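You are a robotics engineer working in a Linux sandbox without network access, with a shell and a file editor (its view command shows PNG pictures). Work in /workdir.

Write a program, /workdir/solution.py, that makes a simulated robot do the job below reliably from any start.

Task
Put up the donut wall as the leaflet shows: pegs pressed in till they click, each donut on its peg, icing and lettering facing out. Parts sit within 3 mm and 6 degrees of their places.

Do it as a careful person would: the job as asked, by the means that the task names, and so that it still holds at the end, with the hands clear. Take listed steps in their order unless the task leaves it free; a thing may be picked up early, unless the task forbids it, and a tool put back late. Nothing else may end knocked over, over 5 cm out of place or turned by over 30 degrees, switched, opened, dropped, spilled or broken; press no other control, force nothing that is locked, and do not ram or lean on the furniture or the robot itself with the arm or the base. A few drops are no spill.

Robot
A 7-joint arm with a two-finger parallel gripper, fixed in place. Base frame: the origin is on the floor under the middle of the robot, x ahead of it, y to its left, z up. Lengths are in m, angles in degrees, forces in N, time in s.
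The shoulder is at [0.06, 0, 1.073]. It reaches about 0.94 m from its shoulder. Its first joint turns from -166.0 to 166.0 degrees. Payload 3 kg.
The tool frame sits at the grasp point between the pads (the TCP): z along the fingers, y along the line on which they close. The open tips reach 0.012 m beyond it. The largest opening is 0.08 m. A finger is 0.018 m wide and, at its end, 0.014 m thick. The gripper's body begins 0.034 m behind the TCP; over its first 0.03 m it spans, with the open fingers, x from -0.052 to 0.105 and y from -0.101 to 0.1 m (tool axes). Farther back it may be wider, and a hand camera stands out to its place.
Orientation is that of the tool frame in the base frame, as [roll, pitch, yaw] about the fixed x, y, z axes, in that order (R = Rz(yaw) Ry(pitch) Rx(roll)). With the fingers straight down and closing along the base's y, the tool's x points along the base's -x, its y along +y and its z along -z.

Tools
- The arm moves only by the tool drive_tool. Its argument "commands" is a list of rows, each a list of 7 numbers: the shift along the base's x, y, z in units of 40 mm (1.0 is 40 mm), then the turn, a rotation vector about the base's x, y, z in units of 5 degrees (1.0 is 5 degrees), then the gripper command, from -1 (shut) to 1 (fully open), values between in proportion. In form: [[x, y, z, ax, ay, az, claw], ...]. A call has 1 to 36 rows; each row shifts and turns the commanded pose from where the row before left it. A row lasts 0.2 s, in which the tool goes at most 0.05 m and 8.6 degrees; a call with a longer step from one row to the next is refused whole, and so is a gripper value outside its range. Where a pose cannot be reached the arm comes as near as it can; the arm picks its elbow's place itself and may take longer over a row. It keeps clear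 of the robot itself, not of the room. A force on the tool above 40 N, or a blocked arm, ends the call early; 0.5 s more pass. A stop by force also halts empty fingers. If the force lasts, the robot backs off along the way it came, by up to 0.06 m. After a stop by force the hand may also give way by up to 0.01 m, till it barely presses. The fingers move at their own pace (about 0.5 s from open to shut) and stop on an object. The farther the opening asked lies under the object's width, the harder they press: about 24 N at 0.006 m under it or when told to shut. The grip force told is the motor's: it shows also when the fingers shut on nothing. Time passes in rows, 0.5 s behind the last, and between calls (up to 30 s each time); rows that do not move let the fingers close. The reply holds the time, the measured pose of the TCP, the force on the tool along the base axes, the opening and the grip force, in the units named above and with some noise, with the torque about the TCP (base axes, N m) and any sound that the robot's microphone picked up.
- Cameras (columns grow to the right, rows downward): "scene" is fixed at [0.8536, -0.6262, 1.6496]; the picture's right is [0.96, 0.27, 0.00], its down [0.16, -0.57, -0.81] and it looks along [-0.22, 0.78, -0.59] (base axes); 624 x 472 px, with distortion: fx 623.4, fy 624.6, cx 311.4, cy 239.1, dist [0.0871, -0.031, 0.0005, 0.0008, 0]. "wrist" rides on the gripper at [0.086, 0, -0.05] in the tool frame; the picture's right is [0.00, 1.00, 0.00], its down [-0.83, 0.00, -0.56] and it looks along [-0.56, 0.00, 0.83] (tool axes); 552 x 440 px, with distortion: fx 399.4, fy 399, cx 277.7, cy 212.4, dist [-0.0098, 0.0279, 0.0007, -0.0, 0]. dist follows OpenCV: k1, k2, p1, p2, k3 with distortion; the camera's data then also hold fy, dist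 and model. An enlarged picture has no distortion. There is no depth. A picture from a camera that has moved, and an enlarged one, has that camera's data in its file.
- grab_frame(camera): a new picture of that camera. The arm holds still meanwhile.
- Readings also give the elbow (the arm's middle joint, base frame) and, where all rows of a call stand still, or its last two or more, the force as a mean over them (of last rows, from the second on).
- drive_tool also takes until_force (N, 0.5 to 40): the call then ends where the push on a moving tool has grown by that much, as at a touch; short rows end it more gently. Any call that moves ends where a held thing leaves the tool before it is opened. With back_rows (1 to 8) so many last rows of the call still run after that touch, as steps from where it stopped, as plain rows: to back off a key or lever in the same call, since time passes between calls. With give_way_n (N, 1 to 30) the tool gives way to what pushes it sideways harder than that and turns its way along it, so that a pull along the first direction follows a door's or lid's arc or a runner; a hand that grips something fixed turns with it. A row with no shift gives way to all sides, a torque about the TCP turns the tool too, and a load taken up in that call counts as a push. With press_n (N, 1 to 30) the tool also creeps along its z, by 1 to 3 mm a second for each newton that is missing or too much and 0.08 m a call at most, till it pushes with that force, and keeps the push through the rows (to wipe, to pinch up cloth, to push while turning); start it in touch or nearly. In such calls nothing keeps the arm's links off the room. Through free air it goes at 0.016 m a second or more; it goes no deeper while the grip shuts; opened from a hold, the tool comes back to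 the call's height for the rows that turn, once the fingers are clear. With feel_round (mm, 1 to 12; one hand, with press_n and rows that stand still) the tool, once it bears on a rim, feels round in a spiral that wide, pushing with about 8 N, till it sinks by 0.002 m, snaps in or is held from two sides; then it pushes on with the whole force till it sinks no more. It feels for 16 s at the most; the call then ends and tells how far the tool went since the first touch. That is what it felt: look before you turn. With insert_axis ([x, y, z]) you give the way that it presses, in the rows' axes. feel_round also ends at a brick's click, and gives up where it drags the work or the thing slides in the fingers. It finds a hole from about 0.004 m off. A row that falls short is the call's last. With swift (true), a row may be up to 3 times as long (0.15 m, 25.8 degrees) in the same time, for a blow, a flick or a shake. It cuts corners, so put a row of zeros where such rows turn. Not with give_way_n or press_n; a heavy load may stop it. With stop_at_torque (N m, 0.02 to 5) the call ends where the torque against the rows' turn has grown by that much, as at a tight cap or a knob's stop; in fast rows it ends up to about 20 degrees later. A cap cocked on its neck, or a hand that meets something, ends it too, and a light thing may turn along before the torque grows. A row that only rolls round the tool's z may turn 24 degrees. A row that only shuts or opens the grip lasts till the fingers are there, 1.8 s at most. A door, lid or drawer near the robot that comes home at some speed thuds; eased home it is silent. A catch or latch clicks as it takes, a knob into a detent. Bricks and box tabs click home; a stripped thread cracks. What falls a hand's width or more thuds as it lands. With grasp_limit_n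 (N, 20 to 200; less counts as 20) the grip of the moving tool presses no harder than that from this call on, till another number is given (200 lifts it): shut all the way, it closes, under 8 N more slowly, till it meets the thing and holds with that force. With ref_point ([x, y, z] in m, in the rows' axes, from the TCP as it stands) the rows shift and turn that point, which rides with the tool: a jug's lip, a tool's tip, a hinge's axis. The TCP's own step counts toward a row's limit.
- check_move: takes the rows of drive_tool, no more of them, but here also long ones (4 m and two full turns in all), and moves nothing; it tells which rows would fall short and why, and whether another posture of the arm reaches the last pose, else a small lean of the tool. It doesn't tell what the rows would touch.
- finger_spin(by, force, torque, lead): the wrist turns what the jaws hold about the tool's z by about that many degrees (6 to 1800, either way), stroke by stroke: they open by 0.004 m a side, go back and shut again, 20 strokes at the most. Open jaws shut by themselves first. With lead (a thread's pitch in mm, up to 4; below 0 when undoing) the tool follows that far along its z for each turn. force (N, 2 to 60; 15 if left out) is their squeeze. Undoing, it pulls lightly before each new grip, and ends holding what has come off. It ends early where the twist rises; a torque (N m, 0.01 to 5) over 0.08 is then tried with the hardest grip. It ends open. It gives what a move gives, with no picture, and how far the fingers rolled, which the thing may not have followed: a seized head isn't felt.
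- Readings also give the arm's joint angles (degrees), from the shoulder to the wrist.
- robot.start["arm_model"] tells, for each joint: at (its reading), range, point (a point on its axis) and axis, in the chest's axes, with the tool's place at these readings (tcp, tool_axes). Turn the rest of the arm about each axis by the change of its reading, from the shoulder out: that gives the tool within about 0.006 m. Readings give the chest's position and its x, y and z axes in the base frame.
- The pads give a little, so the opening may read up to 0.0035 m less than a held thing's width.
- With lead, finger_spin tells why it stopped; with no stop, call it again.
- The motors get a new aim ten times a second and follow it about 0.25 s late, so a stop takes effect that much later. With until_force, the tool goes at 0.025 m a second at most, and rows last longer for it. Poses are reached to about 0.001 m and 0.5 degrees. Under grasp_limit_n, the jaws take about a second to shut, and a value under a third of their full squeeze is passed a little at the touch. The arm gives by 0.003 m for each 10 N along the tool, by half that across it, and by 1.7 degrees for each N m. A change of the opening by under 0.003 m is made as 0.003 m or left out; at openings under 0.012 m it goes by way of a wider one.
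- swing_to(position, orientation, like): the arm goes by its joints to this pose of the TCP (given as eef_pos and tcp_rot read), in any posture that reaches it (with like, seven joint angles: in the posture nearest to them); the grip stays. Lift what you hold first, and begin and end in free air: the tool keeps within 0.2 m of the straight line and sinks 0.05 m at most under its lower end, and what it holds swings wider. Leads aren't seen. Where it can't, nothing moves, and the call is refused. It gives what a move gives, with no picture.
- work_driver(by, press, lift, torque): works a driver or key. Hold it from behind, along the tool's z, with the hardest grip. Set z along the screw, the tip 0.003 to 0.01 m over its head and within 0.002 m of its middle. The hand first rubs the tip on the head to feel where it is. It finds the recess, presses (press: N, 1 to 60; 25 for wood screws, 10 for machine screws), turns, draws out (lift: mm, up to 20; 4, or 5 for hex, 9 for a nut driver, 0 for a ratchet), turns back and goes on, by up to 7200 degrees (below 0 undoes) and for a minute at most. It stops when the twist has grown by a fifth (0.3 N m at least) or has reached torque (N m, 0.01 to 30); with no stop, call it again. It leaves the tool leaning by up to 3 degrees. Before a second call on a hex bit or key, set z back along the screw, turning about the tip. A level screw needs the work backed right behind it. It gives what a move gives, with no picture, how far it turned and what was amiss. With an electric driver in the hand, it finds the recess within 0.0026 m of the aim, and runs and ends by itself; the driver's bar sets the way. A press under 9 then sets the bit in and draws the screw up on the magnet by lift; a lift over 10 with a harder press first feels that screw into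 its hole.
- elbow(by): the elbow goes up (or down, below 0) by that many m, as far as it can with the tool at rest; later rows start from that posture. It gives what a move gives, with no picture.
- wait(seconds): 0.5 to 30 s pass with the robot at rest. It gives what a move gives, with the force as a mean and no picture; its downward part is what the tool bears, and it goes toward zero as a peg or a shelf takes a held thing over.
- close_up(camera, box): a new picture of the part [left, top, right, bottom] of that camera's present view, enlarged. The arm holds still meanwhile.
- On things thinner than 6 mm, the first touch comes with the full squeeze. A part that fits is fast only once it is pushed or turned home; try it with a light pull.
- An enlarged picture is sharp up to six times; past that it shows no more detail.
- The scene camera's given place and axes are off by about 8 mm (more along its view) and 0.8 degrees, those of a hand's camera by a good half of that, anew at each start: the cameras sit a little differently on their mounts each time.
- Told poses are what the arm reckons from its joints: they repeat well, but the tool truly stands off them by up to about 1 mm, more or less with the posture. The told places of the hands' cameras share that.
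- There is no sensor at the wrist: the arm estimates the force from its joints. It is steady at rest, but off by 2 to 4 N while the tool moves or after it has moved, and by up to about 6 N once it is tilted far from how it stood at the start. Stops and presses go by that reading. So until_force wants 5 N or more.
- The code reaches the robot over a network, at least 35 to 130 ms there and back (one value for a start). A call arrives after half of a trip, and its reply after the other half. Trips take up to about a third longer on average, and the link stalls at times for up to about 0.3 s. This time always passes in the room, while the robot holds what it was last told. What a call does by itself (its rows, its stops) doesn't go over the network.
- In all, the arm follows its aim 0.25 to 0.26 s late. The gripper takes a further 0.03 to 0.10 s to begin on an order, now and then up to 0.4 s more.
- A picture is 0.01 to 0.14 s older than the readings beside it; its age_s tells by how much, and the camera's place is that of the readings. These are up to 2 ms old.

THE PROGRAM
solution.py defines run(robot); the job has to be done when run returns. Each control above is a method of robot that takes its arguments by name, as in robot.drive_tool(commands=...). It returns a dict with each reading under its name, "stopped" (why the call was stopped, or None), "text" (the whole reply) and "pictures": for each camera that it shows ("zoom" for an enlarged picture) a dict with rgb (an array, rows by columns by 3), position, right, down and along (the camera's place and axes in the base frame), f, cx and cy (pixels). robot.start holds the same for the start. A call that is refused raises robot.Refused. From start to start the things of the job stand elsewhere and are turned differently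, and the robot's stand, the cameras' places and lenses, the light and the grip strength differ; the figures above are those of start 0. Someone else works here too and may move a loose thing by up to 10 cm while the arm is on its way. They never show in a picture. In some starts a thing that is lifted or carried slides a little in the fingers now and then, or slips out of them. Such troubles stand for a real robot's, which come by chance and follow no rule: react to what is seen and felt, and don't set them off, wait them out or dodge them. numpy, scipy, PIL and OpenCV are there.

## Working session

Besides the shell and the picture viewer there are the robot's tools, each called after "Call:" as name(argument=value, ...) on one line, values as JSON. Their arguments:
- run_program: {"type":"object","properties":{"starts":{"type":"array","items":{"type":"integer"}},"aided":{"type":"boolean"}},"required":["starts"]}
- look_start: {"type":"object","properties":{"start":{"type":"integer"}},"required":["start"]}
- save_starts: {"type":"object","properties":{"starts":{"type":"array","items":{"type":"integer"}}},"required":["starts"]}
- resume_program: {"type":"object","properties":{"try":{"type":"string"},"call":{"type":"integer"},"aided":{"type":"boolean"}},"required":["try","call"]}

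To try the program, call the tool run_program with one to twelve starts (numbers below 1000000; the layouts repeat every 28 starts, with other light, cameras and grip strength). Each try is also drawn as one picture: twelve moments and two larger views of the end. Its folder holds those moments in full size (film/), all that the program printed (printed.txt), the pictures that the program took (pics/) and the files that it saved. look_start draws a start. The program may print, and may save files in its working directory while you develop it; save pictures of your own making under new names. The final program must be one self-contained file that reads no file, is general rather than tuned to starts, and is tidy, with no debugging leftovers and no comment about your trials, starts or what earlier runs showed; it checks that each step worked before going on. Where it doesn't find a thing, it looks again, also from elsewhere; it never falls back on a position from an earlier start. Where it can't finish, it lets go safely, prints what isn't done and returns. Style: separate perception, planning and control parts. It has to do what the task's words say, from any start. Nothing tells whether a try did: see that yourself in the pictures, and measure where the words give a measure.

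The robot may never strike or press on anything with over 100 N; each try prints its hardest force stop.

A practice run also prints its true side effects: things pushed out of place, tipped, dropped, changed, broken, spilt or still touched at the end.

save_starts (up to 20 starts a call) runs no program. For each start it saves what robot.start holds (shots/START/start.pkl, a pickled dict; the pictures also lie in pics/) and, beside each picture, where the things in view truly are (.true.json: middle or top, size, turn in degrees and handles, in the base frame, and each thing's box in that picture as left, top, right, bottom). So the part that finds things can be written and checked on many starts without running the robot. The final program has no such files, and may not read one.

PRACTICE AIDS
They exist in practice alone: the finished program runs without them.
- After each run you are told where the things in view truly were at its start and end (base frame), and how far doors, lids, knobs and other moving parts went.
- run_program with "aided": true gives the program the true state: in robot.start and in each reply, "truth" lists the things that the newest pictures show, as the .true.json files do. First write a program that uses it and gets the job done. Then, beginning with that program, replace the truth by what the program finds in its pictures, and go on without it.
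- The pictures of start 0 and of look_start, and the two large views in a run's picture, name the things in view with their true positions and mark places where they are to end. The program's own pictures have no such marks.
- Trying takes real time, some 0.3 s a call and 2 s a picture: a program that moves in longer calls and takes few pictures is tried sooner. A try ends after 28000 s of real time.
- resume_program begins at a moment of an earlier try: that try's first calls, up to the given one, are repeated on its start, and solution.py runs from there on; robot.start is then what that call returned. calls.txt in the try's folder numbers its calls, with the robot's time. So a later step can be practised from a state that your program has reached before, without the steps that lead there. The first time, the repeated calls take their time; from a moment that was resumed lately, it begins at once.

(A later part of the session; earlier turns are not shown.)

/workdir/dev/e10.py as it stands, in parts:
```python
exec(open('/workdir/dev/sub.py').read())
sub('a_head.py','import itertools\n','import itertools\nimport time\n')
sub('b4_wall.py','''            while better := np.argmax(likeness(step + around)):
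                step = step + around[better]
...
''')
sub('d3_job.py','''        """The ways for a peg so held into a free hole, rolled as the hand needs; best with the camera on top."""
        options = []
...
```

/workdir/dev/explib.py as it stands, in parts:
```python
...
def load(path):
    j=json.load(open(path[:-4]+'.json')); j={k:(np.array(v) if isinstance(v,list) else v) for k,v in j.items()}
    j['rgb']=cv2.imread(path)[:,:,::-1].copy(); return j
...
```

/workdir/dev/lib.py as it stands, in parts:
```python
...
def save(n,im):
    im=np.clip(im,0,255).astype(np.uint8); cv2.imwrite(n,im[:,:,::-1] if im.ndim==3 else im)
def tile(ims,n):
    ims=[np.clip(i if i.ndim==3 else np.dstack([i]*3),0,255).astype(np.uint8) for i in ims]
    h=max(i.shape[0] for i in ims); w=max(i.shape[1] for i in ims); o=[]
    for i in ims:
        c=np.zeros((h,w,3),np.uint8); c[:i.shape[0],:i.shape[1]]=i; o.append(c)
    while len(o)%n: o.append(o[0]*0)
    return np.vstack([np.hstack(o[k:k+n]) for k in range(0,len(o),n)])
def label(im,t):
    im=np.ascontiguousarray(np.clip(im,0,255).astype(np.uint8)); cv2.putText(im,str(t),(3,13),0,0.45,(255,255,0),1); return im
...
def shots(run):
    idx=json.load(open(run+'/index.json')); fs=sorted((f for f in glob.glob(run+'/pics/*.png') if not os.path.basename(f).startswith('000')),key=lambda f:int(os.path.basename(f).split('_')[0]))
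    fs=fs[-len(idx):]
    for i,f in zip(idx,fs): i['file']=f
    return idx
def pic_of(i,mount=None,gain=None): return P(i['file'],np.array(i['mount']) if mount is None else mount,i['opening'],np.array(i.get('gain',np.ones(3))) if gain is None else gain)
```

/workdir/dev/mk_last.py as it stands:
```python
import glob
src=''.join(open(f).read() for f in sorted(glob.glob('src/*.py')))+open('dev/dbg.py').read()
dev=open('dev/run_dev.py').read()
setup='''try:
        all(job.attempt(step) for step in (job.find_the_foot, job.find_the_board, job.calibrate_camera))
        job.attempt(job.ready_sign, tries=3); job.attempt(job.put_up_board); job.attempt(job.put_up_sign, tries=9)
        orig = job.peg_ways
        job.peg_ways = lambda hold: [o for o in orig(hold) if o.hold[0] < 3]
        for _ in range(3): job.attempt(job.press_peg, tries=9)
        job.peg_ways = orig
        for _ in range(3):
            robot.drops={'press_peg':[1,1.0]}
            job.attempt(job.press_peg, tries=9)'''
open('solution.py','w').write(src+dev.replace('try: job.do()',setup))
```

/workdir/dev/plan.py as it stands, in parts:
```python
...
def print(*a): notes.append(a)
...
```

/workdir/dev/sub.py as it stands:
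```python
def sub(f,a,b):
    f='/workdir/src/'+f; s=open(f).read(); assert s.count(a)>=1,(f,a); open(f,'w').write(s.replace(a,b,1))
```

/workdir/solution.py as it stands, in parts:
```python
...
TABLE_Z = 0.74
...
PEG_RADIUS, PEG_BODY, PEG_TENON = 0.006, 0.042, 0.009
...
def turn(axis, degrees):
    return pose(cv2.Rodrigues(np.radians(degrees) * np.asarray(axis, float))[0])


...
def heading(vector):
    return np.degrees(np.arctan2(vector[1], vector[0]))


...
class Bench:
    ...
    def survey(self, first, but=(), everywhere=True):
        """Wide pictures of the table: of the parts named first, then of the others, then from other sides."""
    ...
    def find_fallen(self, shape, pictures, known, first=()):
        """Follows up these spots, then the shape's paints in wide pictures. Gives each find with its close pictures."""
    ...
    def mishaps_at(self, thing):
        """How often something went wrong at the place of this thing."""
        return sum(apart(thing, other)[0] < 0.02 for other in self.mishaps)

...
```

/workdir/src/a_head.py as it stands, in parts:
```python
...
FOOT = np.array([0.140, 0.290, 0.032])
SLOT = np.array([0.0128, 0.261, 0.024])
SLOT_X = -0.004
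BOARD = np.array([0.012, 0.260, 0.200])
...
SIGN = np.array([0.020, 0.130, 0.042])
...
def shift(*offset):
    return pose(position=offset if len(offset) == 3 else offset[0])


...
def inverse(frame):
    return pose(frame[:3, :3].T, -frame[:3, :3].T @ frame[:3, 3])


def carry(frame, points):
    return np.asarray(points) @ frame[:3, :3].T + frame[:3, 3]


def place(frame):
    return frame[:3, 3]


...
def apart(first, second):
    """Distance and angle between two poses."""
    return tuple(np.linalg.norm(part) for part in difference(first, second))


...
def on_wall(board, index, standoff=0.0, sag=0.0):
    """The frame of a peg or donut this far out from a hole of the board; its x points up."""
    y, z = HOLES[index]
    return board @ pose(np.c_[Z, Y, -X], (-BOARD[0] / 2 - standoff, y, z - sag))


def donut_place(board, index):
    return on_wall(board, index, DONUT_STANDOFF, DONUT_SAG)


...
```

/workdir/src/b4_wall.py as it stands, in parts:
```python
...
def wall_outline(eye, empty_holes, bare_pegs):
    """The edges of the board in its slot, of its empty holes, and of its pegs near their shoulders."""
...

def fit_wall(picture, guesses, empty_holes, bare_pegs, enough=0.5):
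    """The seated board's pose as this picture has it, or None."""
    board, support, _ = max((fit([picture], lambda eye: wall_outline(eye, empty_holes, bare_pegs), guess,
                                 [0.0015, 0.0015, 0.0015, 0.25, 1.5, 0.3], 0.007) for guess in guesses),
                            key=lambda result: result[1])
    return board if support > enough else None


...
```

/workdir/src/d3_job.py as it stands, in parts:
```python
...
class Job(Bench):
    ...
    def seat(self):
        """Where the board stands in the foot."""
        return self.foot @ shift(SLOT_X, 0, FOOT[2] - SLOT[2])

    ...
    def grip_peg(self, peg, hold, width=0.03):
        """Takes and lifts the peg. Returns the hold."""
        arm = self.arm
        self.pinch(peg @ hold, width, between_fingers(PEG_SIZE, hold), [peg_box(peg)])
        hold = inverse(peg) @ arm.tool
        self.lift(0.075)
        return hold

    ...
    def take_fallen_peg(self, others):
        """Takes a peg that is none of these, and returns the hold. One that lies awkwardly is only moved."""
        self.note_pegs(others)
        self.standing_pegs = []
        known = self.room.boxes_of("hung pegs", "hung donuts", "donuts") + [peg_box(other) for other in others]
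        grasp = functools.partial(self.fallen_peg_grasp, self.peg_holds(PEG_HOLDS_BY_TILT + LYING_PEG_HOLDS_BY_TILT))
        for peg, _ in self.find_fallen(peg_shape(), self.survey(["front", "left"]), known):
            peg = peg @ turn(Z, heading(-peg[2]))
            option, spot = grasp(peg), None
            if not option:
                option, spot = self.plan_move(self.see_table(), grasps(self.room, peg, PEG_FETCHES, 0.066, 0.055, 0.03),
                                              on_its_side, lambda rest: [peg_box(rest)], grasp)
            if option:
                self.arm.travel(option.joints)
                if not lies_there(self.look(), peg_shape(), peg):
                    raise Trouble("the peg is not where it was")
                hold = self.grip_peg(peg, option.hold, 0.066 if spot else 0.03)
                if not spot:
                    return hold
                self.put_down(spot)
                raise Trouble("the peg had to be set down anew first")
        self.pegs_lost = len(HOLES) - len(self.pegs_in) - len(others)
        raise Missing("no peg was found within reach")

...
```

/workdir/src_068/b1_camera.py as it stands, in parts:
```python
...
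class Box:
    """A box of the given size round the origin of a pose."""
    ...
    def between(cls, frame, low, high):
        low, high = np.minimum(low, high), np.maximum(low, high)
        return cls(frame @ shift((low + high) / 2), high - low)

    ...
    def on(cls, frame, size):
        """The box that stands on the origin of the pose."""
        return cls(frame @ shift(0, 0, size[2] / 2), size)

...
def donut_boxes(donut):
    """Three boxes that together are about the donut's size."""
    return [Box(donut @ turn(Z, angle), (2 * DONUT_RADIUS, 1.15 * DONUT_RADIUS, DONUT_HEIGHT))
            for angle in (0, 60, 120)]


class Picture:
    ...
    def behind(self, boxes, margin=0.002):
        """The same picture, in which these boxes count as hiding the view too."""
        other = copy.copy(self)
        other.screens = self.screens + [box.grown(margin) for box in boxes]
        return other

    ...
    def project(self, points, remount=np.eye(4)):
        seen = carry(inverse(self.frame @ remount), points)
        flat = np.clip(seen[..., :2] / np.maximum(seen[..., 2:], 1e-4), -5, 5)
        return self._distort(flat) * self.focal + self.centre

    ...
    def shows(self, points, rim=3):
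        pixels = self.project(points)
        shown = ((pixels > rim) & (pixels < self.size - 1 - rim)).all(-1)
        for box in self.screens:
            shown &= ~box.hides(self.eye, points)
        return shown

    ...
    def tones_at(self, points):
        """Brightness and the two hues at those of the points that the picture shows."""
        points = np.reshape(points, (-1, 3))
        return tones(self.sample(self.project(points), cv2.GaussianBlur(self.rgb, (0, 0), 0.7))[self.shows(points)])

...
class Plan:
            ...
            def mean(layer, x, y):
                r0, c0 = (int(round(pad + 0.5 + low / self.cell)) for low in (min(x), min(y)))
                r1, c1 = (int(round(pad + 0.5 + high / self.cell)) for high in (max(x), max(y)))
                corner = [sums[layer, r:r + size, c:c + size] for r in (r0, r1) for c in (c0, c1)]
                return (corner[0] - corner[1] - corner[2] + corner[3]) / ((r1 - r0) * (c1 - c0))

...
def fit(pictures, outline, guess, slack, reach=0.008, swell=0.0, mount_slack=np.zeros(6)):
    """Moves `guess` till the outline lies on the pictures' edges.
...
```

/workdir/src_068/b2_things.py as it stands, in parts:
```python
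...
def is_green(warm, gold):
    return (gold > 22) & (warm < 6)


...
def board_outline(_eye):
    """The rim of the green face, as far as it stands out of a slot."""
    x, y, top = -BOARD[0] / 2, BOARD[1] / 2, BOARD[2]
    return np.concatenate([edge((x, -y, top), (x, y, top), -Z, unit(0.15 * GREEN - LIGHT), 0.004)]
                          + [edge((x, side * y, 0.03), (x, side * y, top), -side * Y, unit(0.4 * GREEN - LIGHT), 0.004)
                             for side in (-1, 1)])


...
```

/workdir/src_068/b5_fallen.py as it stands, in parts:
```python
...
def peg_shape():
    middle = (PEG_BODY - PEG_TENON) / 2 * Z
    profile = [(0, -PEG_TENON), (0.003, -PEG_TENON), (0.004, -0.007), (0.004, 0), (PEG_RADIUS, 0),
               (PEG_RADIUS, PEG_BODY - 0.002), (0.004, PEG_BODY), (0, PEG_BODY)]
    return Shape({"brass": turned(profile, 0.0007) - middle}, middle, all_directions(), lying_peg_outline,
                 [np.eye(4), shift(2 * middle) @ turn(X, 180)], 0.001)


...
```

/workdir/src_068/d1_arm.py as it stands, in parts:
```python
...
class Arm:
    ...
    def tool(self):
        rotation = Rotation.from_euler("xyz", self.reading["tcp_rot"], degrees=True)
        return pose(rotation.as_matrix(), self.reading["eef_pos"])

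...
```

```bash
cd /workdir && cat > dev/wall1.py <<'E'
exec(open('/workdir/dev/lib.py').read())
part=int(sys.argv[1]); seen=set(); runs=[]
for run in sorted(glob.glob('runs/0*'),reverse=True):
    s=run.split('start')[1]
    if os.path.exists(run+'/state.json') and os.path.exists(run+'/index.json') and s not in seen and int(run[5:8])>=23 and sum(i['tag']=='press_peg' for i in json.load(open(run+'/index.json')))>=6: seen.add(s); runs.append(run)
out=[]
for run in runs[part::2]:
    S=shots(run); foot=np.array(json.load(open(run+'/state.json'))['foot']); seat=foot@shift(SLOT_X,0,FOOT[2]-SLOT[2]); pegs=set()
    for k,i in enumerate(S):
        for t in i['truth']:
            if 'donut peg' in t['name']:
                for h in range(6):
                    if np.linalg.norm(np.array(t['centre'])-place(on_wall(seat,h,0.0165)))<0.012: pegs.add(h)
        if i['tag']!='press_peg' or i['opening']<0.005 or i['opening']>0.02: continue
        p=pic_of(i)
        if carry(inverse(seat),p.eye)[0]<-0.2: continue
        p=p.behind([Box.between(p.tool,(-.007,-.007,-.01),(.007,.007,.044))]) if abs((inverse(seat)@p.tool)[2,2])<0.4 else p
        R=[]
        for o in [(0,0,0),(0,.005,0),(0,-.005,0),(0,0,-.004),(0,0,.004),(0,.005,-.004),(0,-.005,-.004)]:
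            b,s,_=fit([p],lambda e:wall_outline(e,set(range(6))-pegs,pegs),seat@shift(o),[0.0015,0.0015,0.0015,0.25,1.5,0.3],0.007)
            h=min(range(6),key=lambda h:np.linalg.norm(place(on_wall(seat,h,0.07))-place(p.tool)))
            R.append((s,*(carry(inverse(on_wall(seat,h)),place(on_wall(b,h)))*1000)))
        out.append((run[5:],k,np.array(R)))
pickle.dump(out,open('dev/wall%d.pkl'%part,'wb'))
E
time (timeout 560 python dev/wall1.py 0 & timeout 560 python dev/wall1.py 1; wait); python - <<'E'
import pickle,numpy as np
np.set_printoptions(precision=2,suppress=True,linewidth=170)
D=sum((pickle.load(open('/workdir/dev/wall%d.pkl'%k,'rb')) for k in (0,1)),[])
s0=np.array([R[0,0] for _,_,R in D]); print(len(D),np.percentile(s0,[1,5,10,25,50,75]))
for run,k,R in D:
    b=np.argmax(R[:,0])
    if np.abs(R[b,1:3]-R[0,1:3]).max()>1.2: print(run,k,'first',R[0],'best',b,R[b])
E
```

```text
305 [0.33 0.64 0.69 0.74 0.81 0.94]
069_start233 23 first [ 0.68 -4.01 -0.64 -7.32] best 6 [ 0.76 -1.55 -4.37 -0.87]
069_start233 79 first [ 0.78 -8.62 -0.29 -3.68] best 6 [ 0.85 -2.53 -4.06  0.25]
069_start233 92 first [ 0.82 -6.13  0.25 -4.9 ] best 2 [ 0.82 -0.17 -3.47 -0.56]
069_start233 93 first [ 0.81 -6.78 -0.05 -4.49] best 2 [ 0.82 -0.75 -3.71 -0.39]
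069_start233 94 first [ 0.8  -6.8   0.3  -4.66] best 2 [ 0.85 -0.42 -3.36 -0.36]
069_start233 109 first [ 0.81 -8.49 -0.34 -4.31] best 2 [ 0.85 -2.08 -3.94  0.27]
069_start233 110 first [ 0.8  -8.47 -0.22 -4.71] best 6 [ 0.82 -2.49 -3.78 -0.53]
069_start233 119 first [ 0.64 -0.75  1.28 -1.65] best 6 [ 0.84 -2.34 -5.43 -3.03]
069_start233 120 first [ 0.64 -0.57  1.8  -1.03] best 2 [ 0.83 -2.48 -5.23 -2.89]
069_start233 121 first [ 0.7  -0.09  0.74 -4.81] best 2 [ 0.81 -2.14 -5.55 -5.49]
069_start233 138 first [ 0.67 -2.33  0.76 -7.49] best 3 [  0.81  -7.3    0.28 -10.18]
069_start233 139 first [ 0.6   0.97  0.32 -8.15] best 6 [ 0.83 -1.84 -5.69 -7.54]
069_start233 140 first [ 0.62  2.5   0.97 -5.34] best 2 [ 0.79 -1.81 -5.6  -8.83]
069_start233 148 first [ 0.7   4.52  1.08 -3.18] best 2 [ 0.78 -2.28 -6.02 -9.18]
069_start233 149 first [ 0.7   4.27  1.03 -4.13] best 2 [ 0.79 -1.82 -5.89 -9.72]
069_start233 150 first [ 0.27  1.33  1.82 -2.8 ] best 2 [  0.35  -4.94  -5.48 -11.09]
069_start233 166 first [ 0.37 -4.9  -2.32 -4.44] best 5 [ 0.39 -7.12  1.58 -5.15]
069_start233 174 first [ 0.31 -4.93 -2.5  -4.32] best 5 [ 0.38 -7.59  1.84 -5.15]
069_start233 182 first [ 0.34 -4.92 -2.56 -3.5 ] best 6 [ 0.4  -3.94 -4.32 -2.81]
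069_start233 193 first [ 0.34 -5.09 -2.77 -5.26] best 5 [ 0.37 -7.5   1.17 -4.29]
069_start233 201 first [ 0.33 -5.34 -1.13 -4.63] best 6 [ 0.34 -3.42 -4.78 -1.84]
039_start110 58 first [ 0.82  1.68 -0.46  1.75] best 5 [ 0.82 -4.3  10.21 -6.1 ]
023_start29 32 first [ 0.74 -1.3   0.44 -1.14] best 5 [ 0.76 -4.42  4.45 -8.19]
real	0m55.297s
user	1m38.817s
sys	0m0.366s
```

```bash
cd /workdir && cat > dev/wall2.py <<'E'
exec(open('/workdir/dev/lib.py').read())
part=int(sys.argv[1]); seen=set(); runs=[]
for run in sorted(glob.glob('runs/0*'),reverse=True):
    s=run.split('start')[1]
    if os.path.exists(run+'/state.json') and os.path.exists(run+'/index.json') and s not in seen and int(run[5:8])>=23 and sum(i['tag']=='press_peg' for i in json.load(open(run+'/index.json')))>=6: seen.add(s); runs.append(run)
out=[]; NR=len(wall_outline(np.array([-.2,0,.2]),(),()))
for run in runs[part::2]:
    S=shots(run); foot=np.array(json.load(open(run+'/state.json'))['foot']); seat=foot@shift(SLOT_X,0,FOOT[2]-SLOT[2]); pegs=set(); dons=set()
    for k,i in enumerate(S):
        for t in i['truth']:
            for h in range(6):
                if np.linalg.norm(np.array(t['centre'])-place(on_wall(seat,h,0.0165)))<0.012:
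                    if 'donut peg' in t['name']: pegs.add(h)
                    if 'ring donut' in t['name']: dons.add(h)
        p=pic_of(i) if i['tag'] in('press_peg','hang_donut') or i['tag'].endswith('wall_views>view') else None
        if p is None or '233' in run and k>140: continue
        sign=[Box.on(seat@shift(0,0,BOARD[2]),SIGN)]; db=[b for h in dons for b in donut_boxes(donut_place(seat,h))]
        if i['tag']=='press_peg':
            if not 0.005<i['opening']<0.02 or carry(inverse(seat),p.eye)[0]<-0.2: continue
            p=p.behind([Box.between(p.tool,(-.007,-.007,-.01),(.007,.007,.044))]) if abs((inverse(seat)@p.tool)[2,2])<0.4 else p
        elif i['tag']=='hang_donut':
            if not 0.04<i['opening']<0.056 or abs((inverse(seat)@p.tool)[2,2])>0.85: continue
            p=p.behind(donut_boxes(p.tool@shift(0,0,0.004)))
        p=p.behind(sign+db,0.003)
        R=[]; full=lambda e:wall_outline(e,set(range(6))-pegs,pegs-dons)
        for o in [(0,0,0),(0,.005,0),(0,-.005,0)]:
            b,s,_=fit([p],full,seat@shift(o),[0.0015,0.0015,0.0015,0.25,1.5,0.3],0.007)
            d=fit([p],lambda e:full(e)[NR:],b,[1e-5]*6,0.0012)[1] if len(dons)<6 else 0
            n=p.shows(carry(b,full(carry(inverse(b),p.eye))[NR:,0])).sum()
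            h=min(range(6),key=lambda h:np.linalg.norm(place(on_wall(seat,h,0.07))-place(p.tool)))
            R.append((s,d,n,*(carry(inverse(on_wall(seat,h)),place(on_wall(b,h)))*1000)))
        out.append((run[5:],k,i['tag'][-10:],np.array(R)))
pickle.dump(out,open('dev/wall%d.pkl'%part,'wb'))
E
time (timeout 560 python dev/wall2.py 0 & timeout 560 python dev/wall2.py 1; wait); cat > dev/wall3.py <<'E'
import pickle,numpy as np
np.set_printoptions(precision=2,suppress=True,linewidth=170)
D=sum((pickle.load(open('/workdir/dev/wall%d.pkl'%k,'rb')) for k in (0,1)),[])
for tag in sorted({d[2] for d in D}):
    A=np.array([R[0] for _,_,t,R in D if t==tag]); print(tag,len(A),'support',np.percentile(A[:,0],[1,10,50,90]),'details',np.percentile(A[:,1],[1,10,50,90]),'n',np.percentile(A[:,2],[1,10,50]))
for run,k,tag,R in D:
    b=np.argmax(R[:,0]+R[:,1])
    if np.abs(R[b,3:5]-R[0,3:5]).max()>1.0: print(run,k,tag,'first',R[0],'best',b,R[b])
E
python dev/wall3.py
```

```text
hang_donut 255 support [0.73 0.8  0.88 0.95] details [0.49 0.64 0.74 0.89] n [19. 19. 38.]
press_peg 296 support [0.64 0.81 0.89 0.98] details [0.14 0.64 0.8  0.94] n [28. 32. 51.]
views>view 537 support [0.81 0.87 0.94 1.  ] details [0.   0.   0.57 0.87] n [ 0.  0. 29.]
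069_start233 23 press_peg first [ 0.67  0.73 51.   -3.95 -0.63 -7.16] best 2 [ 0.88  0.71 51.   -1.49 -4.4  -0.95]
069_start233 78 press_peg first [ 0.8   0.57 35.   -8.6  -0.03 -3.87] best 2 [ 0.81  0.57 35.   -2.55 -3.76  0.52]
069_start233 79 press_peg first [ 0.78  0.51 35.   -8.62 -0.29 -3.68] best 2 [ 0.82  0.6  35.   -2.05 -3.89  0.53]
069_start233 92 press_peg first [ 0.82  0.6  35.   -6.13  0.25 -4.9 ] best 2 [ 0.82  0.6  35.   -0.17 -3.47 -0.56]
069_start233 93 press_peg first [ 0.81  0.57 35.   -6.78 -0.05 -4.49] best 2 [ 0.82  0.63 35.   -0.75 -3.71 -0.39]
069_start233 94 press_peg first [ 0.8   0.52 32.   -6.8   0.3  -4.66] best 2 [ 0.85  0.71 31.   -0.42 -3.36 -0.36]
069_start233 109 press_peg first [ 0.81  0.56 35.   -8.49 -0.34 -4.31] best 2 [ 0.85  0.7  34.   -2.08 -3.94  0.27]
069_start233 110 press_peg first [ 0.8   0.54 35.   -8.47 -0.22 -4.71] best 2 [ 0.81  0.57 35.   -2.06 -3.74 -0.41]
069_start233 119 press_peg first [ 0.64  0.07 28.   -0.75  1.28 -1.65] best 2 [ 0.83  0.66 35.   -2.04 -5.39 -2.92]
069_start233 120 press_peg first [ 0.64  0.04 28.   -0.57  1.8  -1.03] best 2 [ 0.83  0.66 35.   -2.48 -5.23 -2.89]
069_start233 121 press_peg first [ 0.7   0.21 28.   -0.09  0.74 -4.81] best 2 [ 0.81  0.6  35.   -2.14 -5.55 -5.49]
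069_start233 138 press_peg first [ 0.67  0.23 35.   -2.33  0.76 -7.49] best 2 [ 0.79  0.57 35.   -1.88 -5.1  -5.69]
069_start233 139 press_peg first [ 0.6   0.14 35.    0.97  0.32 -8.15] best 2 [ 0.82  0.57 35.   -1.83 -5.74 -7.54]
069_start233 140 press_peg first [ 0.62  0.   35.    2.5   0.97 -5.34] best 2 [ 0.79  0.6  35.   -1.81 -5.6  -8.83]
039_start134 128 views>view first [ 0.87  0.53 19.   -1.67  0.62  0.28] best 1 [ 0.84  0.68 19.   -6.21  3.86 -5.66]
039_start131 98 views>view first [0.98 0.   0.   1.23 0.15 0.98] best 1 [ 0.99  0.    0.   -3.34  0.6  -4.29]
039_start131 107 views>view first [ 0.93  0.    0.    1.02 -1.1   0.23] best 1 [ 0.94  0.    0.   -3.46 -0.7  -4.94]
027_start59 99 views>view first [ 0.96  0.    0.   -1.34 -1.35  0.13] best 1 [ 0.97  0.    0.   -6.02 -1.01 -5.17]
025_start32 222 views>view first [ 0.92  0.47 19.   -1.15 -1.42  0.9 ] best 1 [ 0.9   0.84 19.   -7.57  4.63 -6.21]
023_start29 32 press_peg first [ 0.86  0.67 51.   -1.26  0.45 -1.1 ] best 1 [ 0.74  0.8  51.   -4.27  4.48 -7.91]
049_start227 121 views>view first [ 0.93  0.    0.   -1.7   0.41  0.03] best 1 [ 0.96  0.    0.   -6.37  6.64 -5.03]
049_start227 130 views>view first [ 0.94  0.    0.   -2.04  0.21  0.87] best 1 [ 0.96  0.    0.   -6.56  6.53 -4.01]
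039_start111 114 views>view first [ 0.9   0.53 19.   -1.11  1.24  2.09] best 1 [ 0.86  0.63 19.   -6.18  7.13 -3.77]
039_start111 147 views>view first [ 0.9   0.47 19.   -1.17  0.94  3.35] best 1 [ 0.85  0.53 19.   -5.94  6.87 -2.1 ]
027_start58 90 views>view first [ 0.97  0.    0.   -0.77 -0.99  1.06] best 1 [ 0.97  0.    0.   -5.26 -0.54 -3.98]
027_start58 99 views>view first [ 0.97  0.    0.   -0.71 -1.2   2.53] best 1 [ 0.98  0.    0.   -5.28 -0.85 -2.71]
real	2m13.403s
user	4m11.405s
sys	0m2.043s
```

```bash
cd /workdir && python - <<'E'
s=open('dev/wall2.py').read()
s=s.replace("for o in [(0,0,0),(0,.005,0),(0,-.005,0)]:","for o in [(0,0,0),(0,.005,0),(0,-.005,0),(0,0,.004),(0,0,-.004)]:")
s=s.replace("d=fit([p],lambda e:full(e)[NR:],b,[1e-5]*6,0.0012)[1] if len(dons)<6 else 0","sm=board_outline(None); pts=carry(b,sm[:,0]-0.0035*sm[:,2]); _,wa,go=p.tones_at(pts); d=is_green(wa,go).mean() if len(wa) else 0")
s=s.replace("n=p.shows(carry(b,full(carry(inverse(b),p.eye))[NR:,0])).sum()","n=len(wa)")
open('dev/wall2.py','w').write(s)
s=open('dev/wall3.py').read()
s=s.replace("[1,10,50,90]),'n'","[50,90,95,98,99]),'n'").replace("b=np.argmax(R[:,0]+R[:,1])","b=np.argmax(R[:,0]-R[:,1])").replace("if np.abs(R[b,3:5]-R[0,3:5]).max()>1.0:","if R[0,1]>0.15 or '233' in run:")
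open('dev/wall3.py','w').write(s)
E
time (timeout 570 python dev/wall2.py 0 & timeout 570 python dev/wall2.py 1; wait); python dev/wall3.py | head -70
```

```text
hang_donut 255 support [0.73 0.8  0.88 0.95] details [0.   0.   0.   0.   0.01] n [ 0.  0. 33.]
press_peg 296 support [0.64 0.81 0.89 0.98] details [0.   0.   0.76 1.   1.  ] n [ 0.   2.5 31. ]
views>view 537 support [0.81 0.87 0.94 1.  ] details [0.   0.04 0.04 0.05 0.06] n [68. 76. 93.]
069_start233 17 views>view first [  0.9    0.   113.    -3.45  -1.35  -1.32] best 2 [  0.91   0.   113.    -3.44  -1.35  -1.32]
069_start233 21 press_peg first [ 0.84  0.   50.   -1.48 -5.02 -1.4 ] best 0 [ 0.84  0.   50.   -1.48 -5.02 -1.4 ]
069_start233 23 press_peg first [ 0.67  0.67 46.   -3.95 -0.63 -7.16] best 2 [ 0.88  0.   47.   -1.49 -4.4  -0.95]
069_start233 25 press_peg first [ 0.85  0.   43.   -3.51 -4.52 -0.02] best 2 [ 0.86  0.   43.   -3.51 -4.52 -0.02]
069_start233 61 press_peg first [ 0.93  0.    4.   -2.36 -4.81  0.29] best 0 [ 0.93  0.    4.   -2.36 -4.81  0.29]
069_start233 78 press_peg first [ 0.8   1.   20.   -8.6  -0.03 -3.87] best 2 [ 0.81  0.   20.   -2.55 -3.76  0.52]
069_start233 79 press_peg first [ 0.78  1.   22.   -8.62 -0.29 -3.68] best 2 [ 0.82  0.   21.   -2.05 -3.89  0.53]
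069_start233 80 press_peg first [ 0.81  1.   22.   -8.5  -0.22 -4.03] best 2 [ 0.8   0.   21.   -2.45 -3.82  0.04]
069_start233 92 press_peg first [ 0.82  1.   19.   -6.13  0.25 -4.9 ] best 2 [ 0.82  0.   19.   -0.17 -3.47 -0.56]
069_start233 93 press_peg first [ 0.81  1.   21.   -6.78 -0.05 -4.49] best 2 [ 0.82  0.   21.   -0.75 -3.71 -0.39]
069_start233 94 press_peg first [ 0.8   1.   21.   -6.8   0.3  -4.66] best 2 [ 0.85  0.   20.   -0.42 -3.36 -0.36]
069_start233 109 press_peg first [ 0.81  1.   19.   -8.49 -0.34 -4.31] best 2 [ 0.85  0.   19.   -2.08 -3.94  0.27]
069_start233 110 press_peg first [ 0.8   1.   21.   -8.47 -0.22 -4.71] best 2 [ 0.81  0.   20.   -2.06 -3.74 -0.41]
069_start233 111 press_peg first [ 0.81  1.   20.   -8.77 -0.77 -6.51] best 2 [ 0.76  0.   20.   -2.33 -4.41 -2.21]
069_start233 119 press_peg first [ 0.64  1.   18.   -0.75  1.28 -1.65] best 2 [ 0.83  0.   18.   -2.04 -5.39 -2.92]
069_start233 120 press_peg first [ 0.64  1.   20.   -0.57  1.8  -1.03] best 2 [ 0.83  0.   20.   -2.48 -5.23 -2.89]
069_start233 121 press_peg first [ 0.7   1.   19.   -0.09  0.74 -4.81] best 2 [ 0.81  0.   19.   -2.14 -5.55 -5.49]
069_start233 138 press_peg first [ 0.67  1.   14.   -2.33  0.76 -7.49] best 2 [ 0.79  0.   14.   -1.88 -5.1  -5.69]
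069_start233 139 press_peg first [ 0.6   1.   15.    0.97  0.32 -8.15] best 2 [ 0.82  0.   16.   -1.83 -5.74 -7.54]
069_start233 140 press_peg first [ 0.62  1.   14.    2.5   0.97 -5.34] best 2 [ 0.79  0.   14.   -1.81 -5.6  -8.83]
039_start131 104 views>view first [ 0.97  0.16 76.   -4.59 -0.39 -2.04] best 3 [ 0.99  0.03 80.    0.12 -0.73  3.11]
real	2m17.102s
user	4m23.022s
sys	0m1.929s
```

```bash
cd /workdir && cat > dev/e11.py <<'E'
exec(open('/workdir/dev/sub.py').read())
sub('b4_wall.py','''def fit_wall(picture, guesses, empty_holes, bare_pegs, enough=0.5):
    """The seated board's pose as this picture has it, or None."""
    board, support, _ = max((fit([picture], lambda eye: wall_outline(eye, empty_holes, bare_pegs), guess,
                                 [0.0015, 0.0015, 0.0015, 0.25, 1.5, 0.3], 0.007) for guess in guesses),
                            key=lambda result: result[1])
    return board if support > enough else None
''','''def green_beyond(picture, board):
    """The share of green just outside the board's rim. There is some where its gold line was taken for the rim."""
    samples = board_outline(None)
    _, warm, gold = picture.tones_at(carry(board, samples[:, 0] - 0.0035 * samples[:, 2]))
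    return is_green(warm, gold).sum() / max(len(warm), 10)


def fit_wall(picture, guesses, empty_holes, bare_pegs, enough=0.5):
    """The seated board's pose as this picture has it, or None."""
    fits = []
    for offset in (np.zeros(3), 0.005 * Y, -0.005 * Y, 0.004 * Z, -0.004 * Z):
        for guess in guesses:
            board, support, _ = fit([picture], lambda eye: wall_outline(eye, empty_holes, bare_pegs),
                                    guess @ shift(offset), [0.0015, 0.0015, 0.0015, 0.25, 1.5, 0.3], 0.007)
            fits.append((board, support, green_beyond(picture, board)))
        board, support, green = max(fits, key=lambda result: result[1] - result[2])
        if support > enough and green < 0.12:
            break
    return board if support > enough else None
''')
E
python dev/e11.py && python - <<'E'
s=open('/workdir/dev/wall2.py').read()
a=s.index("        R=[]; full="); b=s.index("pickle.dump")
s=s[:a]+'''        full=lambda e:wall_outline(e,set(range(6))-pegs,pegs-dons)
        old=fit([p],full,seat,[0.0015,0.0015,0.0015,0.25,1.5,0.3],0.007); new=fit_wall(p,[seat],set(range(6))-pegs,pegs-dons); out.append(1)
        if new is None or apart(old[0],new)[0]>0.0003: print(run[5:],k,i['tag'][-10:],round(old[1],2),(place(inverse(seat)@old[0])*1000).round(1),new is not None and (place(inverse(seat)@new)*1000).round(1),flush=True)
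print(len(out))
'''
open('/workdir/dev/wall4.py','w').write(s)
E
(timeout 570 python dev/wall4.py 0 > dev/p1.txt 2>&1 & timeout 570 python dev/wall4.py 1 > dev/p2.txt 2>&1; wait); cat dev/p1.txt dev/p2.txt; grep -n "def sample" -A8 src/b1_camera.py | head -3; python - <<'E'
exec(open('/workdir/dev/lib.py').read())
S=shots('runs/069_start233'); p=pic_of(S[21]); print(green_beyond(p,shift(5,5,5)), green_beyond(p,shift(-1,0,3)))
E
```

```text
069_start233 23 press_peg 0.67 [ 2.8 -2.2 -4.9] [ 1.2 -3.5 -1. ]
069_start233 78 press_peg 0.8 [ 1.2  1.4 -7.3] [-0.8 -3.5 -2.3]
069_start233 79 press_peg 0.78 [ 1.2  1.3 -7.1] [-1.  -3.3 -1.5]
069_start233 80 press_peg 0.81 [ 1.6  1.3 -7. ] [-0.3 -3.4 -2.1]
069_start233 92 press_peg 0.82 [ 2.6  1.9 -4.6] [ 0.6 -2.9  0.4]
069_start233 93 press_peg 0.81 [ 2.   1.7 -5.1] [ 0.2 -3.1 -0.2]
069_start233 94 press_peg 0.8 [ 2.2  2.  -5.1] [-0.1 -2.6  0.4]
069_start233 109 press_peg 0.81 [ 1.4  1.1 -7.1] [-0.8 -3.5 -1.7]
069_start233 110 press_peg 0.8 [ 2.   1.4 -6.9] [-0.2 -3.2 -1.6]
069_start233 111 press_peg 0.81 [ 2.8  0.9 -7.2] [ 0.6 -3.7 -1.7]
069_start233 119 press_peg 0.64 [ 0.9  1.6 -0.5] [ 1.4 -5.  -1.8]
069_start233 120 press_peg 0.64 [ 0.7  2.  -0.4] [ 1.3 -4.9 -2.2]
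069_start233 121 press_peg 0.7 [1.4 1.6 0.6] [ 3.1 -5.1 -1.9]
069_start233 138 press_peg 0.67 [ 2.8  0.9 -2.4] [ 3.3 -4.7 -1.6]
069_start233 139 press_peg 0.6 [2.3 0.2 0.6] [ 4.8 -5.4 -1.7]
069_start233 140 press_peg 0.62 [3.6 0.9 2.4] [ 5.8 -5.6 -2. ]
039_start131 104 views>view 0.97 [ 2.8 -1.3 -4.1] [ 0.3 -1.5  0.7]
558
530
139:    def sample(self, pixels, image=None):
140-        pixels = np.asarray(pixels, np.float32)
141-        grid = pixels.reshape(pixels.shape[0], -1, 2)
0.0 0.0
```

```bash
cd /workdir && sed -n 60,162p src/b5_fallen.py; python - <<'E'
exec(open('/workdir/dev/lib.py').read())
S=shots('runs/069_start5'); ims=[]
for k,i in enumerate(S):
    T=[t for t in i['truth'] if 'donut peg' in t['name'] and t['centre'][1]>0.72]
    if T and ('find_fallen>close_views' in i['tag'] or i['tag'].endswith('take_fallen_peg')) and len(ims)<4:
        p=pic_of(i); u=p.project(np.array(T[0]['centre'])); im=p.rgb.clip(0,255).astype(np.uint8).copy(); cv2.circle(im,tuple(int(c) for c in u),3,(255,0,0),-1); ims.append(label(im,k))
        print(k,T[0]['centre'],T[0]['yaw'],(p.eye-T[0]['centre']).round(3))
save('dev/g.png',tile(ims,2))
E
```

```text
                 all_directions(), lambda eye: donut_outline(eye, colour), [np.eye(4)], 0.002)


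@functools.cache
def sign_shape():
    points = Box(np.eye(4), SIGN).filled(0.002)
    attitudes = [turn(Z, yaw) @ turn(X, tilt) @ turn(Y, roll) for yaw in range(0, 180, 8)
                 for tilt, roll in [(90, 0)] + list(itertools.product(either_way(15), (0, 45, 90, 135)))]
    return Shape({"cream": points[(np.abs(points) > SIGN / 2 - 1e-4).any(1)]}, SIGN[2] / 2 * Z, attitudes,
                 lambda eye: box_outline(SIGN, eye, None), [np.eye(4)], 0.003)


def painted(plan, picture, paints, known):
    """For each paint: 1 where the plan shows it, -1 where it shows none of them, 0 elsewhere and on known things."""
    beyond, clear = 2 * plan.points - picture.eye, plan.shown.copy()
    for box in known:
        clear &= ~box.grown(0.003).hides(picture.eye, beyond)
    masks = [ndimage.binary_closing(PAINTS[paint](plan)) for paint in paints]
    bare = ~ndimage.binary_closing(np.any(masks, 0), iterations=2)
    return [np.float32(clear & mask) - (clear & bare) for mask in masks]


def patches(picture, shape, known, foot):
    """The places on the table or the foot that show a good deal of one of the shape's paints, the likeliest first."""
    plan, found = Plan(picture, ground(picture, TABLE_Z + 0.037), 0.45, 0.002), []
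    area = sum(len(points) for points in shape.surfaces.values()) * shape.cell ** 2 / 8
    for layer in painted(plan, picture, shape.surfaces, known):
        labels, _ = ndimage.label(ndimage.binary_opening((layer > 0) & picture.looks_down_on(plan.points)))
        for label, size in enumerate(np.bincount(labels.ravel()) * plan.cell ** 2 / area):
            if label and 0.12 < size < 3:
                pixel = picture.project(plan.points[labels == label].mean(0))
                low, high = (picture.at_height(pixel, TABLE_Z + height) for height in (0.015, FOOT[2] + 0.012))
                found.append((abs(np.log(size)), high if foot.holds(high - 0.02 * Z, -0.005) else low))
    return [spot for _, spot in sorted(found, key=lambda item: item[0])]


class Sighting:
    """What a picture shows of a shape's paints round a spot, drawn on the plane there that faces the camera."""

    def __init__(self, picture, shape, spot, margin, known=()):
        self.points = np.concatenate(list(shape.surfaces.values()))
        self.paints = np.repeat(np.arange(len(shape.surfaces)), [len(points) for points in shape.surfaces.values()])
        self.half = int(1.4 * np.linalg.norm(self.points, axis=1).max() / shape.cell)
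        self.plan = Plan(picture, along_axis(picture.eye - spot, spot), (self.half + 0.5) * shape.cell + margin,
                         shape.cell)
        self.layers = painted(self.plan, picture, shape.surfaces, known)
        self.distance = np.linalg.norm(picture.eye - spot)

    def cells(self, points, limit):
        """Where points, given from the spot, fall in a square of cells that reaches so far; and their depths."""
        local = points @ self.plan.frame[:3, :3]
        flat = local[:, :2] * self.distance / (self.distance - local[:, 2:]) / self.plan.cell
        return (np.round(flat).astype(int).clip(-limit, limit) + limit).T, local[:, 2]

    def agreement(self, attitude):
        """For each shift of the shape so turned, the area with the right paint less that without; and its own area."""
        cells, depths = self.cells(self.points @ attitude[:3, :3].T, self.half)
        stencil, order = np.full((2 * self.half + 1,) * 2, -1), np.argsort(depths)
        stencil[tuple(cells[:, order])] = self.paints[order]
        return (sum(cv2.matchTemplate(layer, np.float32(stencil == paint), cv2.TM_CCORR)
                    for paint, layer in enumerate(self.layers)),
                np.sum(stencil >= 0))


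def likeness(pictures, shape, thing, known=()):
    """From -1 to 1, how well the pictures' colours agree with the shape at this pose."""
    sums = [Sighting(picture, shape, carry(thing, shape.middle), 0, known).agreement(thing) for picture in pictures]
    return sum(score.item() for score, _ in sums) / sum(area for _, area in sums)


def lies_there(picture, shape, thing):
    """Whether the picture agrees with the shape at this pose, as far as it can tell without depth."""
    again, support, _ = fit([picture], shape.outline, thing, [0.003, 0.003, 0.003, 3, 3, 3], 0.004, swell=0.5)
    aside = np.linalg.norm(np.cross(place(again) - place(thing), unit(place(thing) - picture.eye)))
    print("lies there", round(support, 2), round(aside, 4), round(likeness([picture], shape, thing), 2))  # DEV
    return aside < 0.004 and support > (0.4 if likeness([picture], shape, thing) > 0.1 else 0.7)


def above_table(thing, shape):
    """The pose, raised if it has the shape reach into the table."""
    lowest = carry(thing, np.concatenate(list(shape.surfaces.values())) + shape.middle)[:, 2].min()
    return shift(0, 0, max(TABLE_Z - lowest, 0)) @ thing


def locate(pictures, shape, spot, known):
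    """The pose of the shape that lies near the spot, from pictures taken from several sides; or None."""
    for margin in (0.045, 0.012):
        sightings = [Sighting(picture, shape, spot, margin, known) for picture in pictures]
        offsets = grid(*[np.linspace(-margin, margin, 41)] * 3)
        offsets = offsets[offsets[:, 2] + spot[2] > TABLE_Z + 0.003]
        scores = [np.array([sighting.agreement(attitude)[0] for attitude in shape.attitudes]) for sighting in sightings]
        cells = [sighting.cells(offsets, score.shape[1] // 2)[0] for sighting, score in zip(sightings, scores)]
        likely = np.argsort(-sum(score.max(0)[tuple(at)] for score, at in zip(scores, cells)))[:2000]
        totals = sum(score[:, at[0, likely], at[1, likely]] for score, at in zip(scores, cells))
        attitude, offset = np.unravel_index(np.argmax(totals), totals.shape)
        spot = spot + offsets[likely[offset]]
    guess = shift(spot) @ shape.attitudes[attitude] @ shift(-shape.middle)
    fits = [fit(pictures, shape.outline, guess @ twin, [0.003, 0.003, 0.003, 8, 8, 8], 0.005, swell=0.5)[:2]
            for twin in shape.twins]
    thing, support = max(fits, key=lambda found: found[1] + likeness(pictures, shape, found[0], known))
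    print("located", place(thing), [(round(s, 2), round(likeness(pictures, shape, t, known), 2)) for t, s in fits])  # DEV
    enough = 0.5 if likeness(pictures, shape, thing, known) > 0.2 else 0.85
    return above_table(thing, shape) if support > enough else None
48 [0.446, 0.775, 0.746] 40.0 [-0.083 -0.017  0.178]
49 [0.446, 0.775, 0.746] 40.0 [-0.026 -0.156  0.192]
51 [0.446, 0.775, 0.746] 40.0 [-0.025  0.01   0.156]
57 [0.45, 0.77, 0.746] 37.0 [-0.078 -0.017  0.177]
```

View /workdir/dev/g.png

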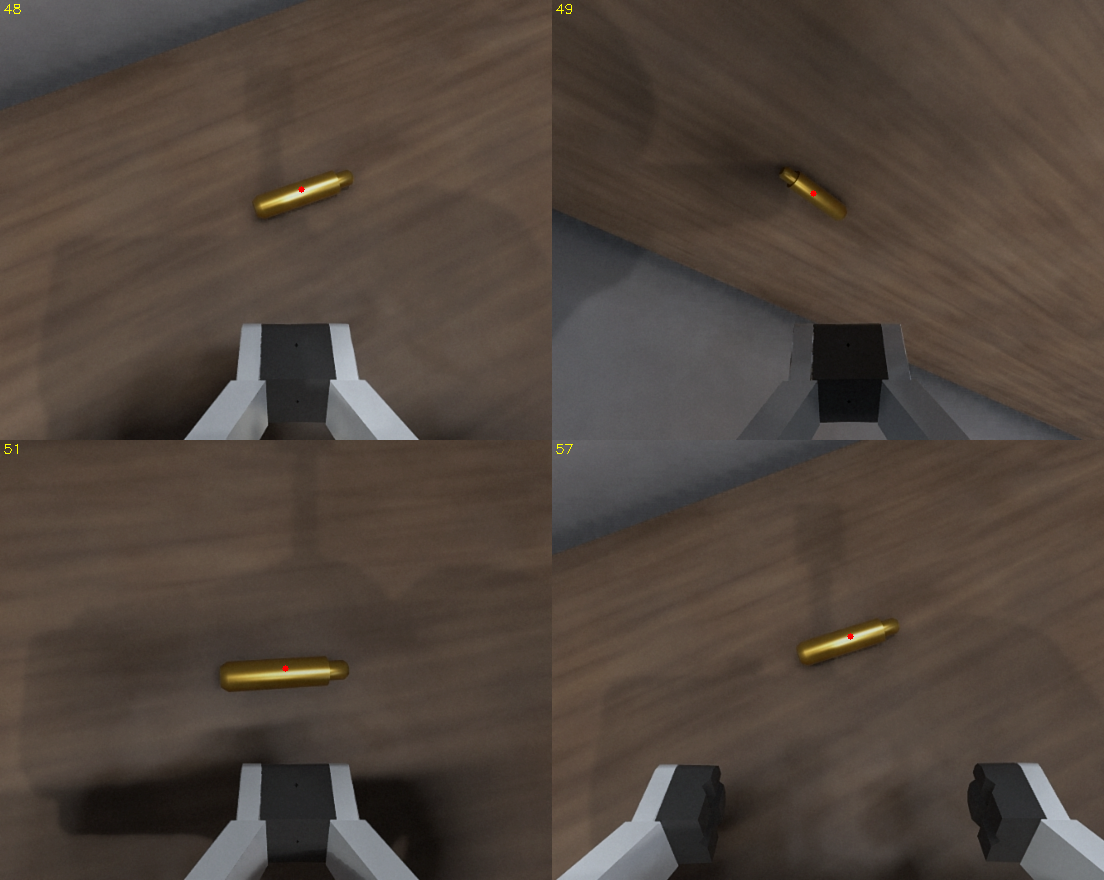

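```bash
cd /workdir && cat > dev/e12.py <<'E'
exec(open('/workdir/dev/sub.py').read())
sub('b5_fallen.py','''def locate(pictures''','''def lowered(peg, eye):
    """The pose of a lying peg that seems to float just over the table, moved along the line of sight onto it."""
    gap, sight = carry(peg, np.outer([0, PEG_BODY], Z))[:, 2].min() - PEG_RADIUS - TABLE_Z, place(peg) - eye
    return shift(-gap * sight / sight[2]) @ peg if 0 < gap < 0.01 and abs(peg[2, 2]) < 0.5 else peg


def locate(pictures''')
sub('d3_job.py','''        for peg, _ in self.find_fallen(peg_shape(), self.survey(["front", "left"]), known):
            peg = peg @ turn(Z, heading(-peg[2]))
''','''        for peg, close in self.find_fallen(peg_shape(), self.survey(["front", "left"]), known):
            peg = peg @ turn(Z, heading(-peg[2]))
            if self.mishaps_at(peg) % 2:  # every other try allows for its lying lower than it seems
                peg = lowered(peg, np.mean([picture.eye for picture in close], 0))
''')
sub('d3_job.py','''                hold = self.grip_peg(peg, option.hold, 0.066 if spot else 0.03)
''','''                self.mishaps.append(peg)
                hold = self.grip_peg(peg, option.hold, 0.066 if spot else 0.03)
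''')
E
python dev/e12.py && python dev/mk_last.py && python -c "exec(open('solution.py').read())"
```

```text
(no output)
```

Call:
run_program(starts=[233,5], aided=true)

```text
start 233: the program ran to its end; ended at 713 s after 434 calls; force stops 0; side effects: none; picture: runs/070_start233/film.png
truly, at the start (base frame, m): peg board middle [0.18, 0.734, 0.856], turned 47.0 degrees; donut sign middle [0.525, 0.76, 0.761], turned -48.0 degrees; pink ring donut middle [0.724, 0.136, 0.756], turned 18.0 degrees; brown ring donut middle [0.451, 0.3, 0.75], turned -32.0 degrees; white ring donut middle [0.425, 0.398, 0.75], turned -132.0 degrees; white ring donut middle [0.585, 0.223, 0.757], turned 33.0 degrees; pink ring donut middle [0.523, 0.368, 0.75], turned -92.0 degrees; brown ring donut middle [0.695, 0.276, 0.757], turned 120.0 degrees; donut peg middle [0.278, 0.493, 0.773], turned -43.0 degrees; donut peg middle [0.311, 0.527, 0.773], turned -43.0 degrees; donut peg middle [0.344, 0.562, 0.773], turned -43.0 degrees; donut peg middle [0.313, 0.46, 0.773], turned -43.0 degrees; donut peg middle [0.346, 0.494, 0.773], turned -43.0 degrees; donut peg middle [0.379, 0.529, 0.773], turned -43.0 degrees
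truly, at the end (base frame, m): peg board middle [0.556, 0.534, 0.856], turned -45.0 degrees; donut sign middle [0.556, 0.534, 0.969], turned -45.0 degrees; brown ring donut middle [0.451, 0.3, 0.75], turned -32.0 degrees; white ring donut middle [0.425, 0.398, 0.75], turned -132.0 degrees; white ring donut middle [0.585, 0.223, 0.757], turned 33.0 degrees; pink ring donut middle [0.523, 0.368, 0.75], turned -92.0 degrees; donut peg middle [0.479, 0.578, 0.831], turned -47.0 degrees; donut peg middle [0.54, 0.518, 0.831], turned 135.0 degrees; donut peg middle [0.6, 0.457, 0.905], turned 141.0 degrees; donut peg middle [0.54, 0.518, 0.906], turned 135.0 degrees; donut peg middle [0.48, 0.578, 0.906], turned -63.0 degrees; peg holder middle [0.329, 0.51, 0.748], turned -44.0 degrees; marble foot middle [0.559, 0.537, 0.756], turned -45.0 degrees; board holder middle [0.179, 0.735, 0.757], turned -45.0 degrees; slate platter middle [0.719, 0.255, 0.743], turned -50.0 degrees

start 5: the program ran to its end; ended at 541 s after 356 calls; force stops 0; side effects: none; picture: runs/070_start5/film.png
truly, at the start (base frame, m): peg board middle [0.158, 0.712, 0.856], turned 35.0 degrees; donut sign middle [0.328, 0.691, 0.761], turned -71.0 degrees; pink ring donut middle [0.475, 0.267, 0.75], turned 158.0 degrees; brown ring donut middle [0.828, 0.171, 0.75], turned -4.0 degrees; white ring donut middle [0.546, 0.131, 0.757], turned 169.0 degrees; white ring donut middle [0.696, 0.19, 0.757], turned -70.0 degrees; pink ring donut middle [0.423, 0.204, 0.75], turned -141.0 degrees; brown ring donut middle [0.38, 0.333, 0.75], turned -104.0 degrees; donut peg middle [0.161, 0.541, 0.773], turned -61.0 degrees; donut peg middle [0.204, 0.565, 0.773], turned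 -61.0 degrees; donut peg middle [0.246, 0.588, 0.773], turned -61.0 degrees; donut peg middle [0.185, 0.499, 0.773], turned -61.0 degrees; donut peg middle [0.227, 0.523, 0.773], turned -61.0 degrees; donut peg middle [0.269, 0.546, 0.773], turned -61.0 degrees; slate platter middle [0.635, 0.15, 0.743], turned -48.0 degrees
truly, at the end (base frame, m): peg board middle [0.485, 0.463, 0.856], turned -45.0 degrees; donut sign middle [0.485, 0.463, 0.969], turned -45.0 degrees; pink ring donut middle [0.475, 0.267, 0.75], turned 158.0 degrees; brown ring donut middle [0.828, 0.171, 0.75], turned -4.0 degrees; white ring donut middle [0.546, 0.131, 0.757], turned 169.0 degrees; white ring donut middle [0.696, 0.19, 0.757], turned -70.0 degrees; pink ring donut middle [0.423, 0.204, 0.75], turned -141.0 degrees; brown ring donut middle [0.38, 0.333, 0.75], turned -104.0 degrees; donut peg middle [0.469, 0.447, 0.831], turned -45.0 degrees; donut peg middle [0.409, 0.507, 0.831], turned 135.0 degrees; donut peg middle [0.409, 0.507, 0.906], turned -150.0 degrees; donut peg middle [0.529, 0.387, 0.906], turned -45.0 degrees; donut peg middle [0.469, 0.447, 0.906], turned 135.0 degrees; marble foot middle [0.488, 0.467, 0.756], turned -45.0 degrees; peg holder middle [0.214, 0.543, 0.748], turned -61.0 degrees; board holder middle [0.158, 0.712, 0.757], turned -55.0 degrees
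```

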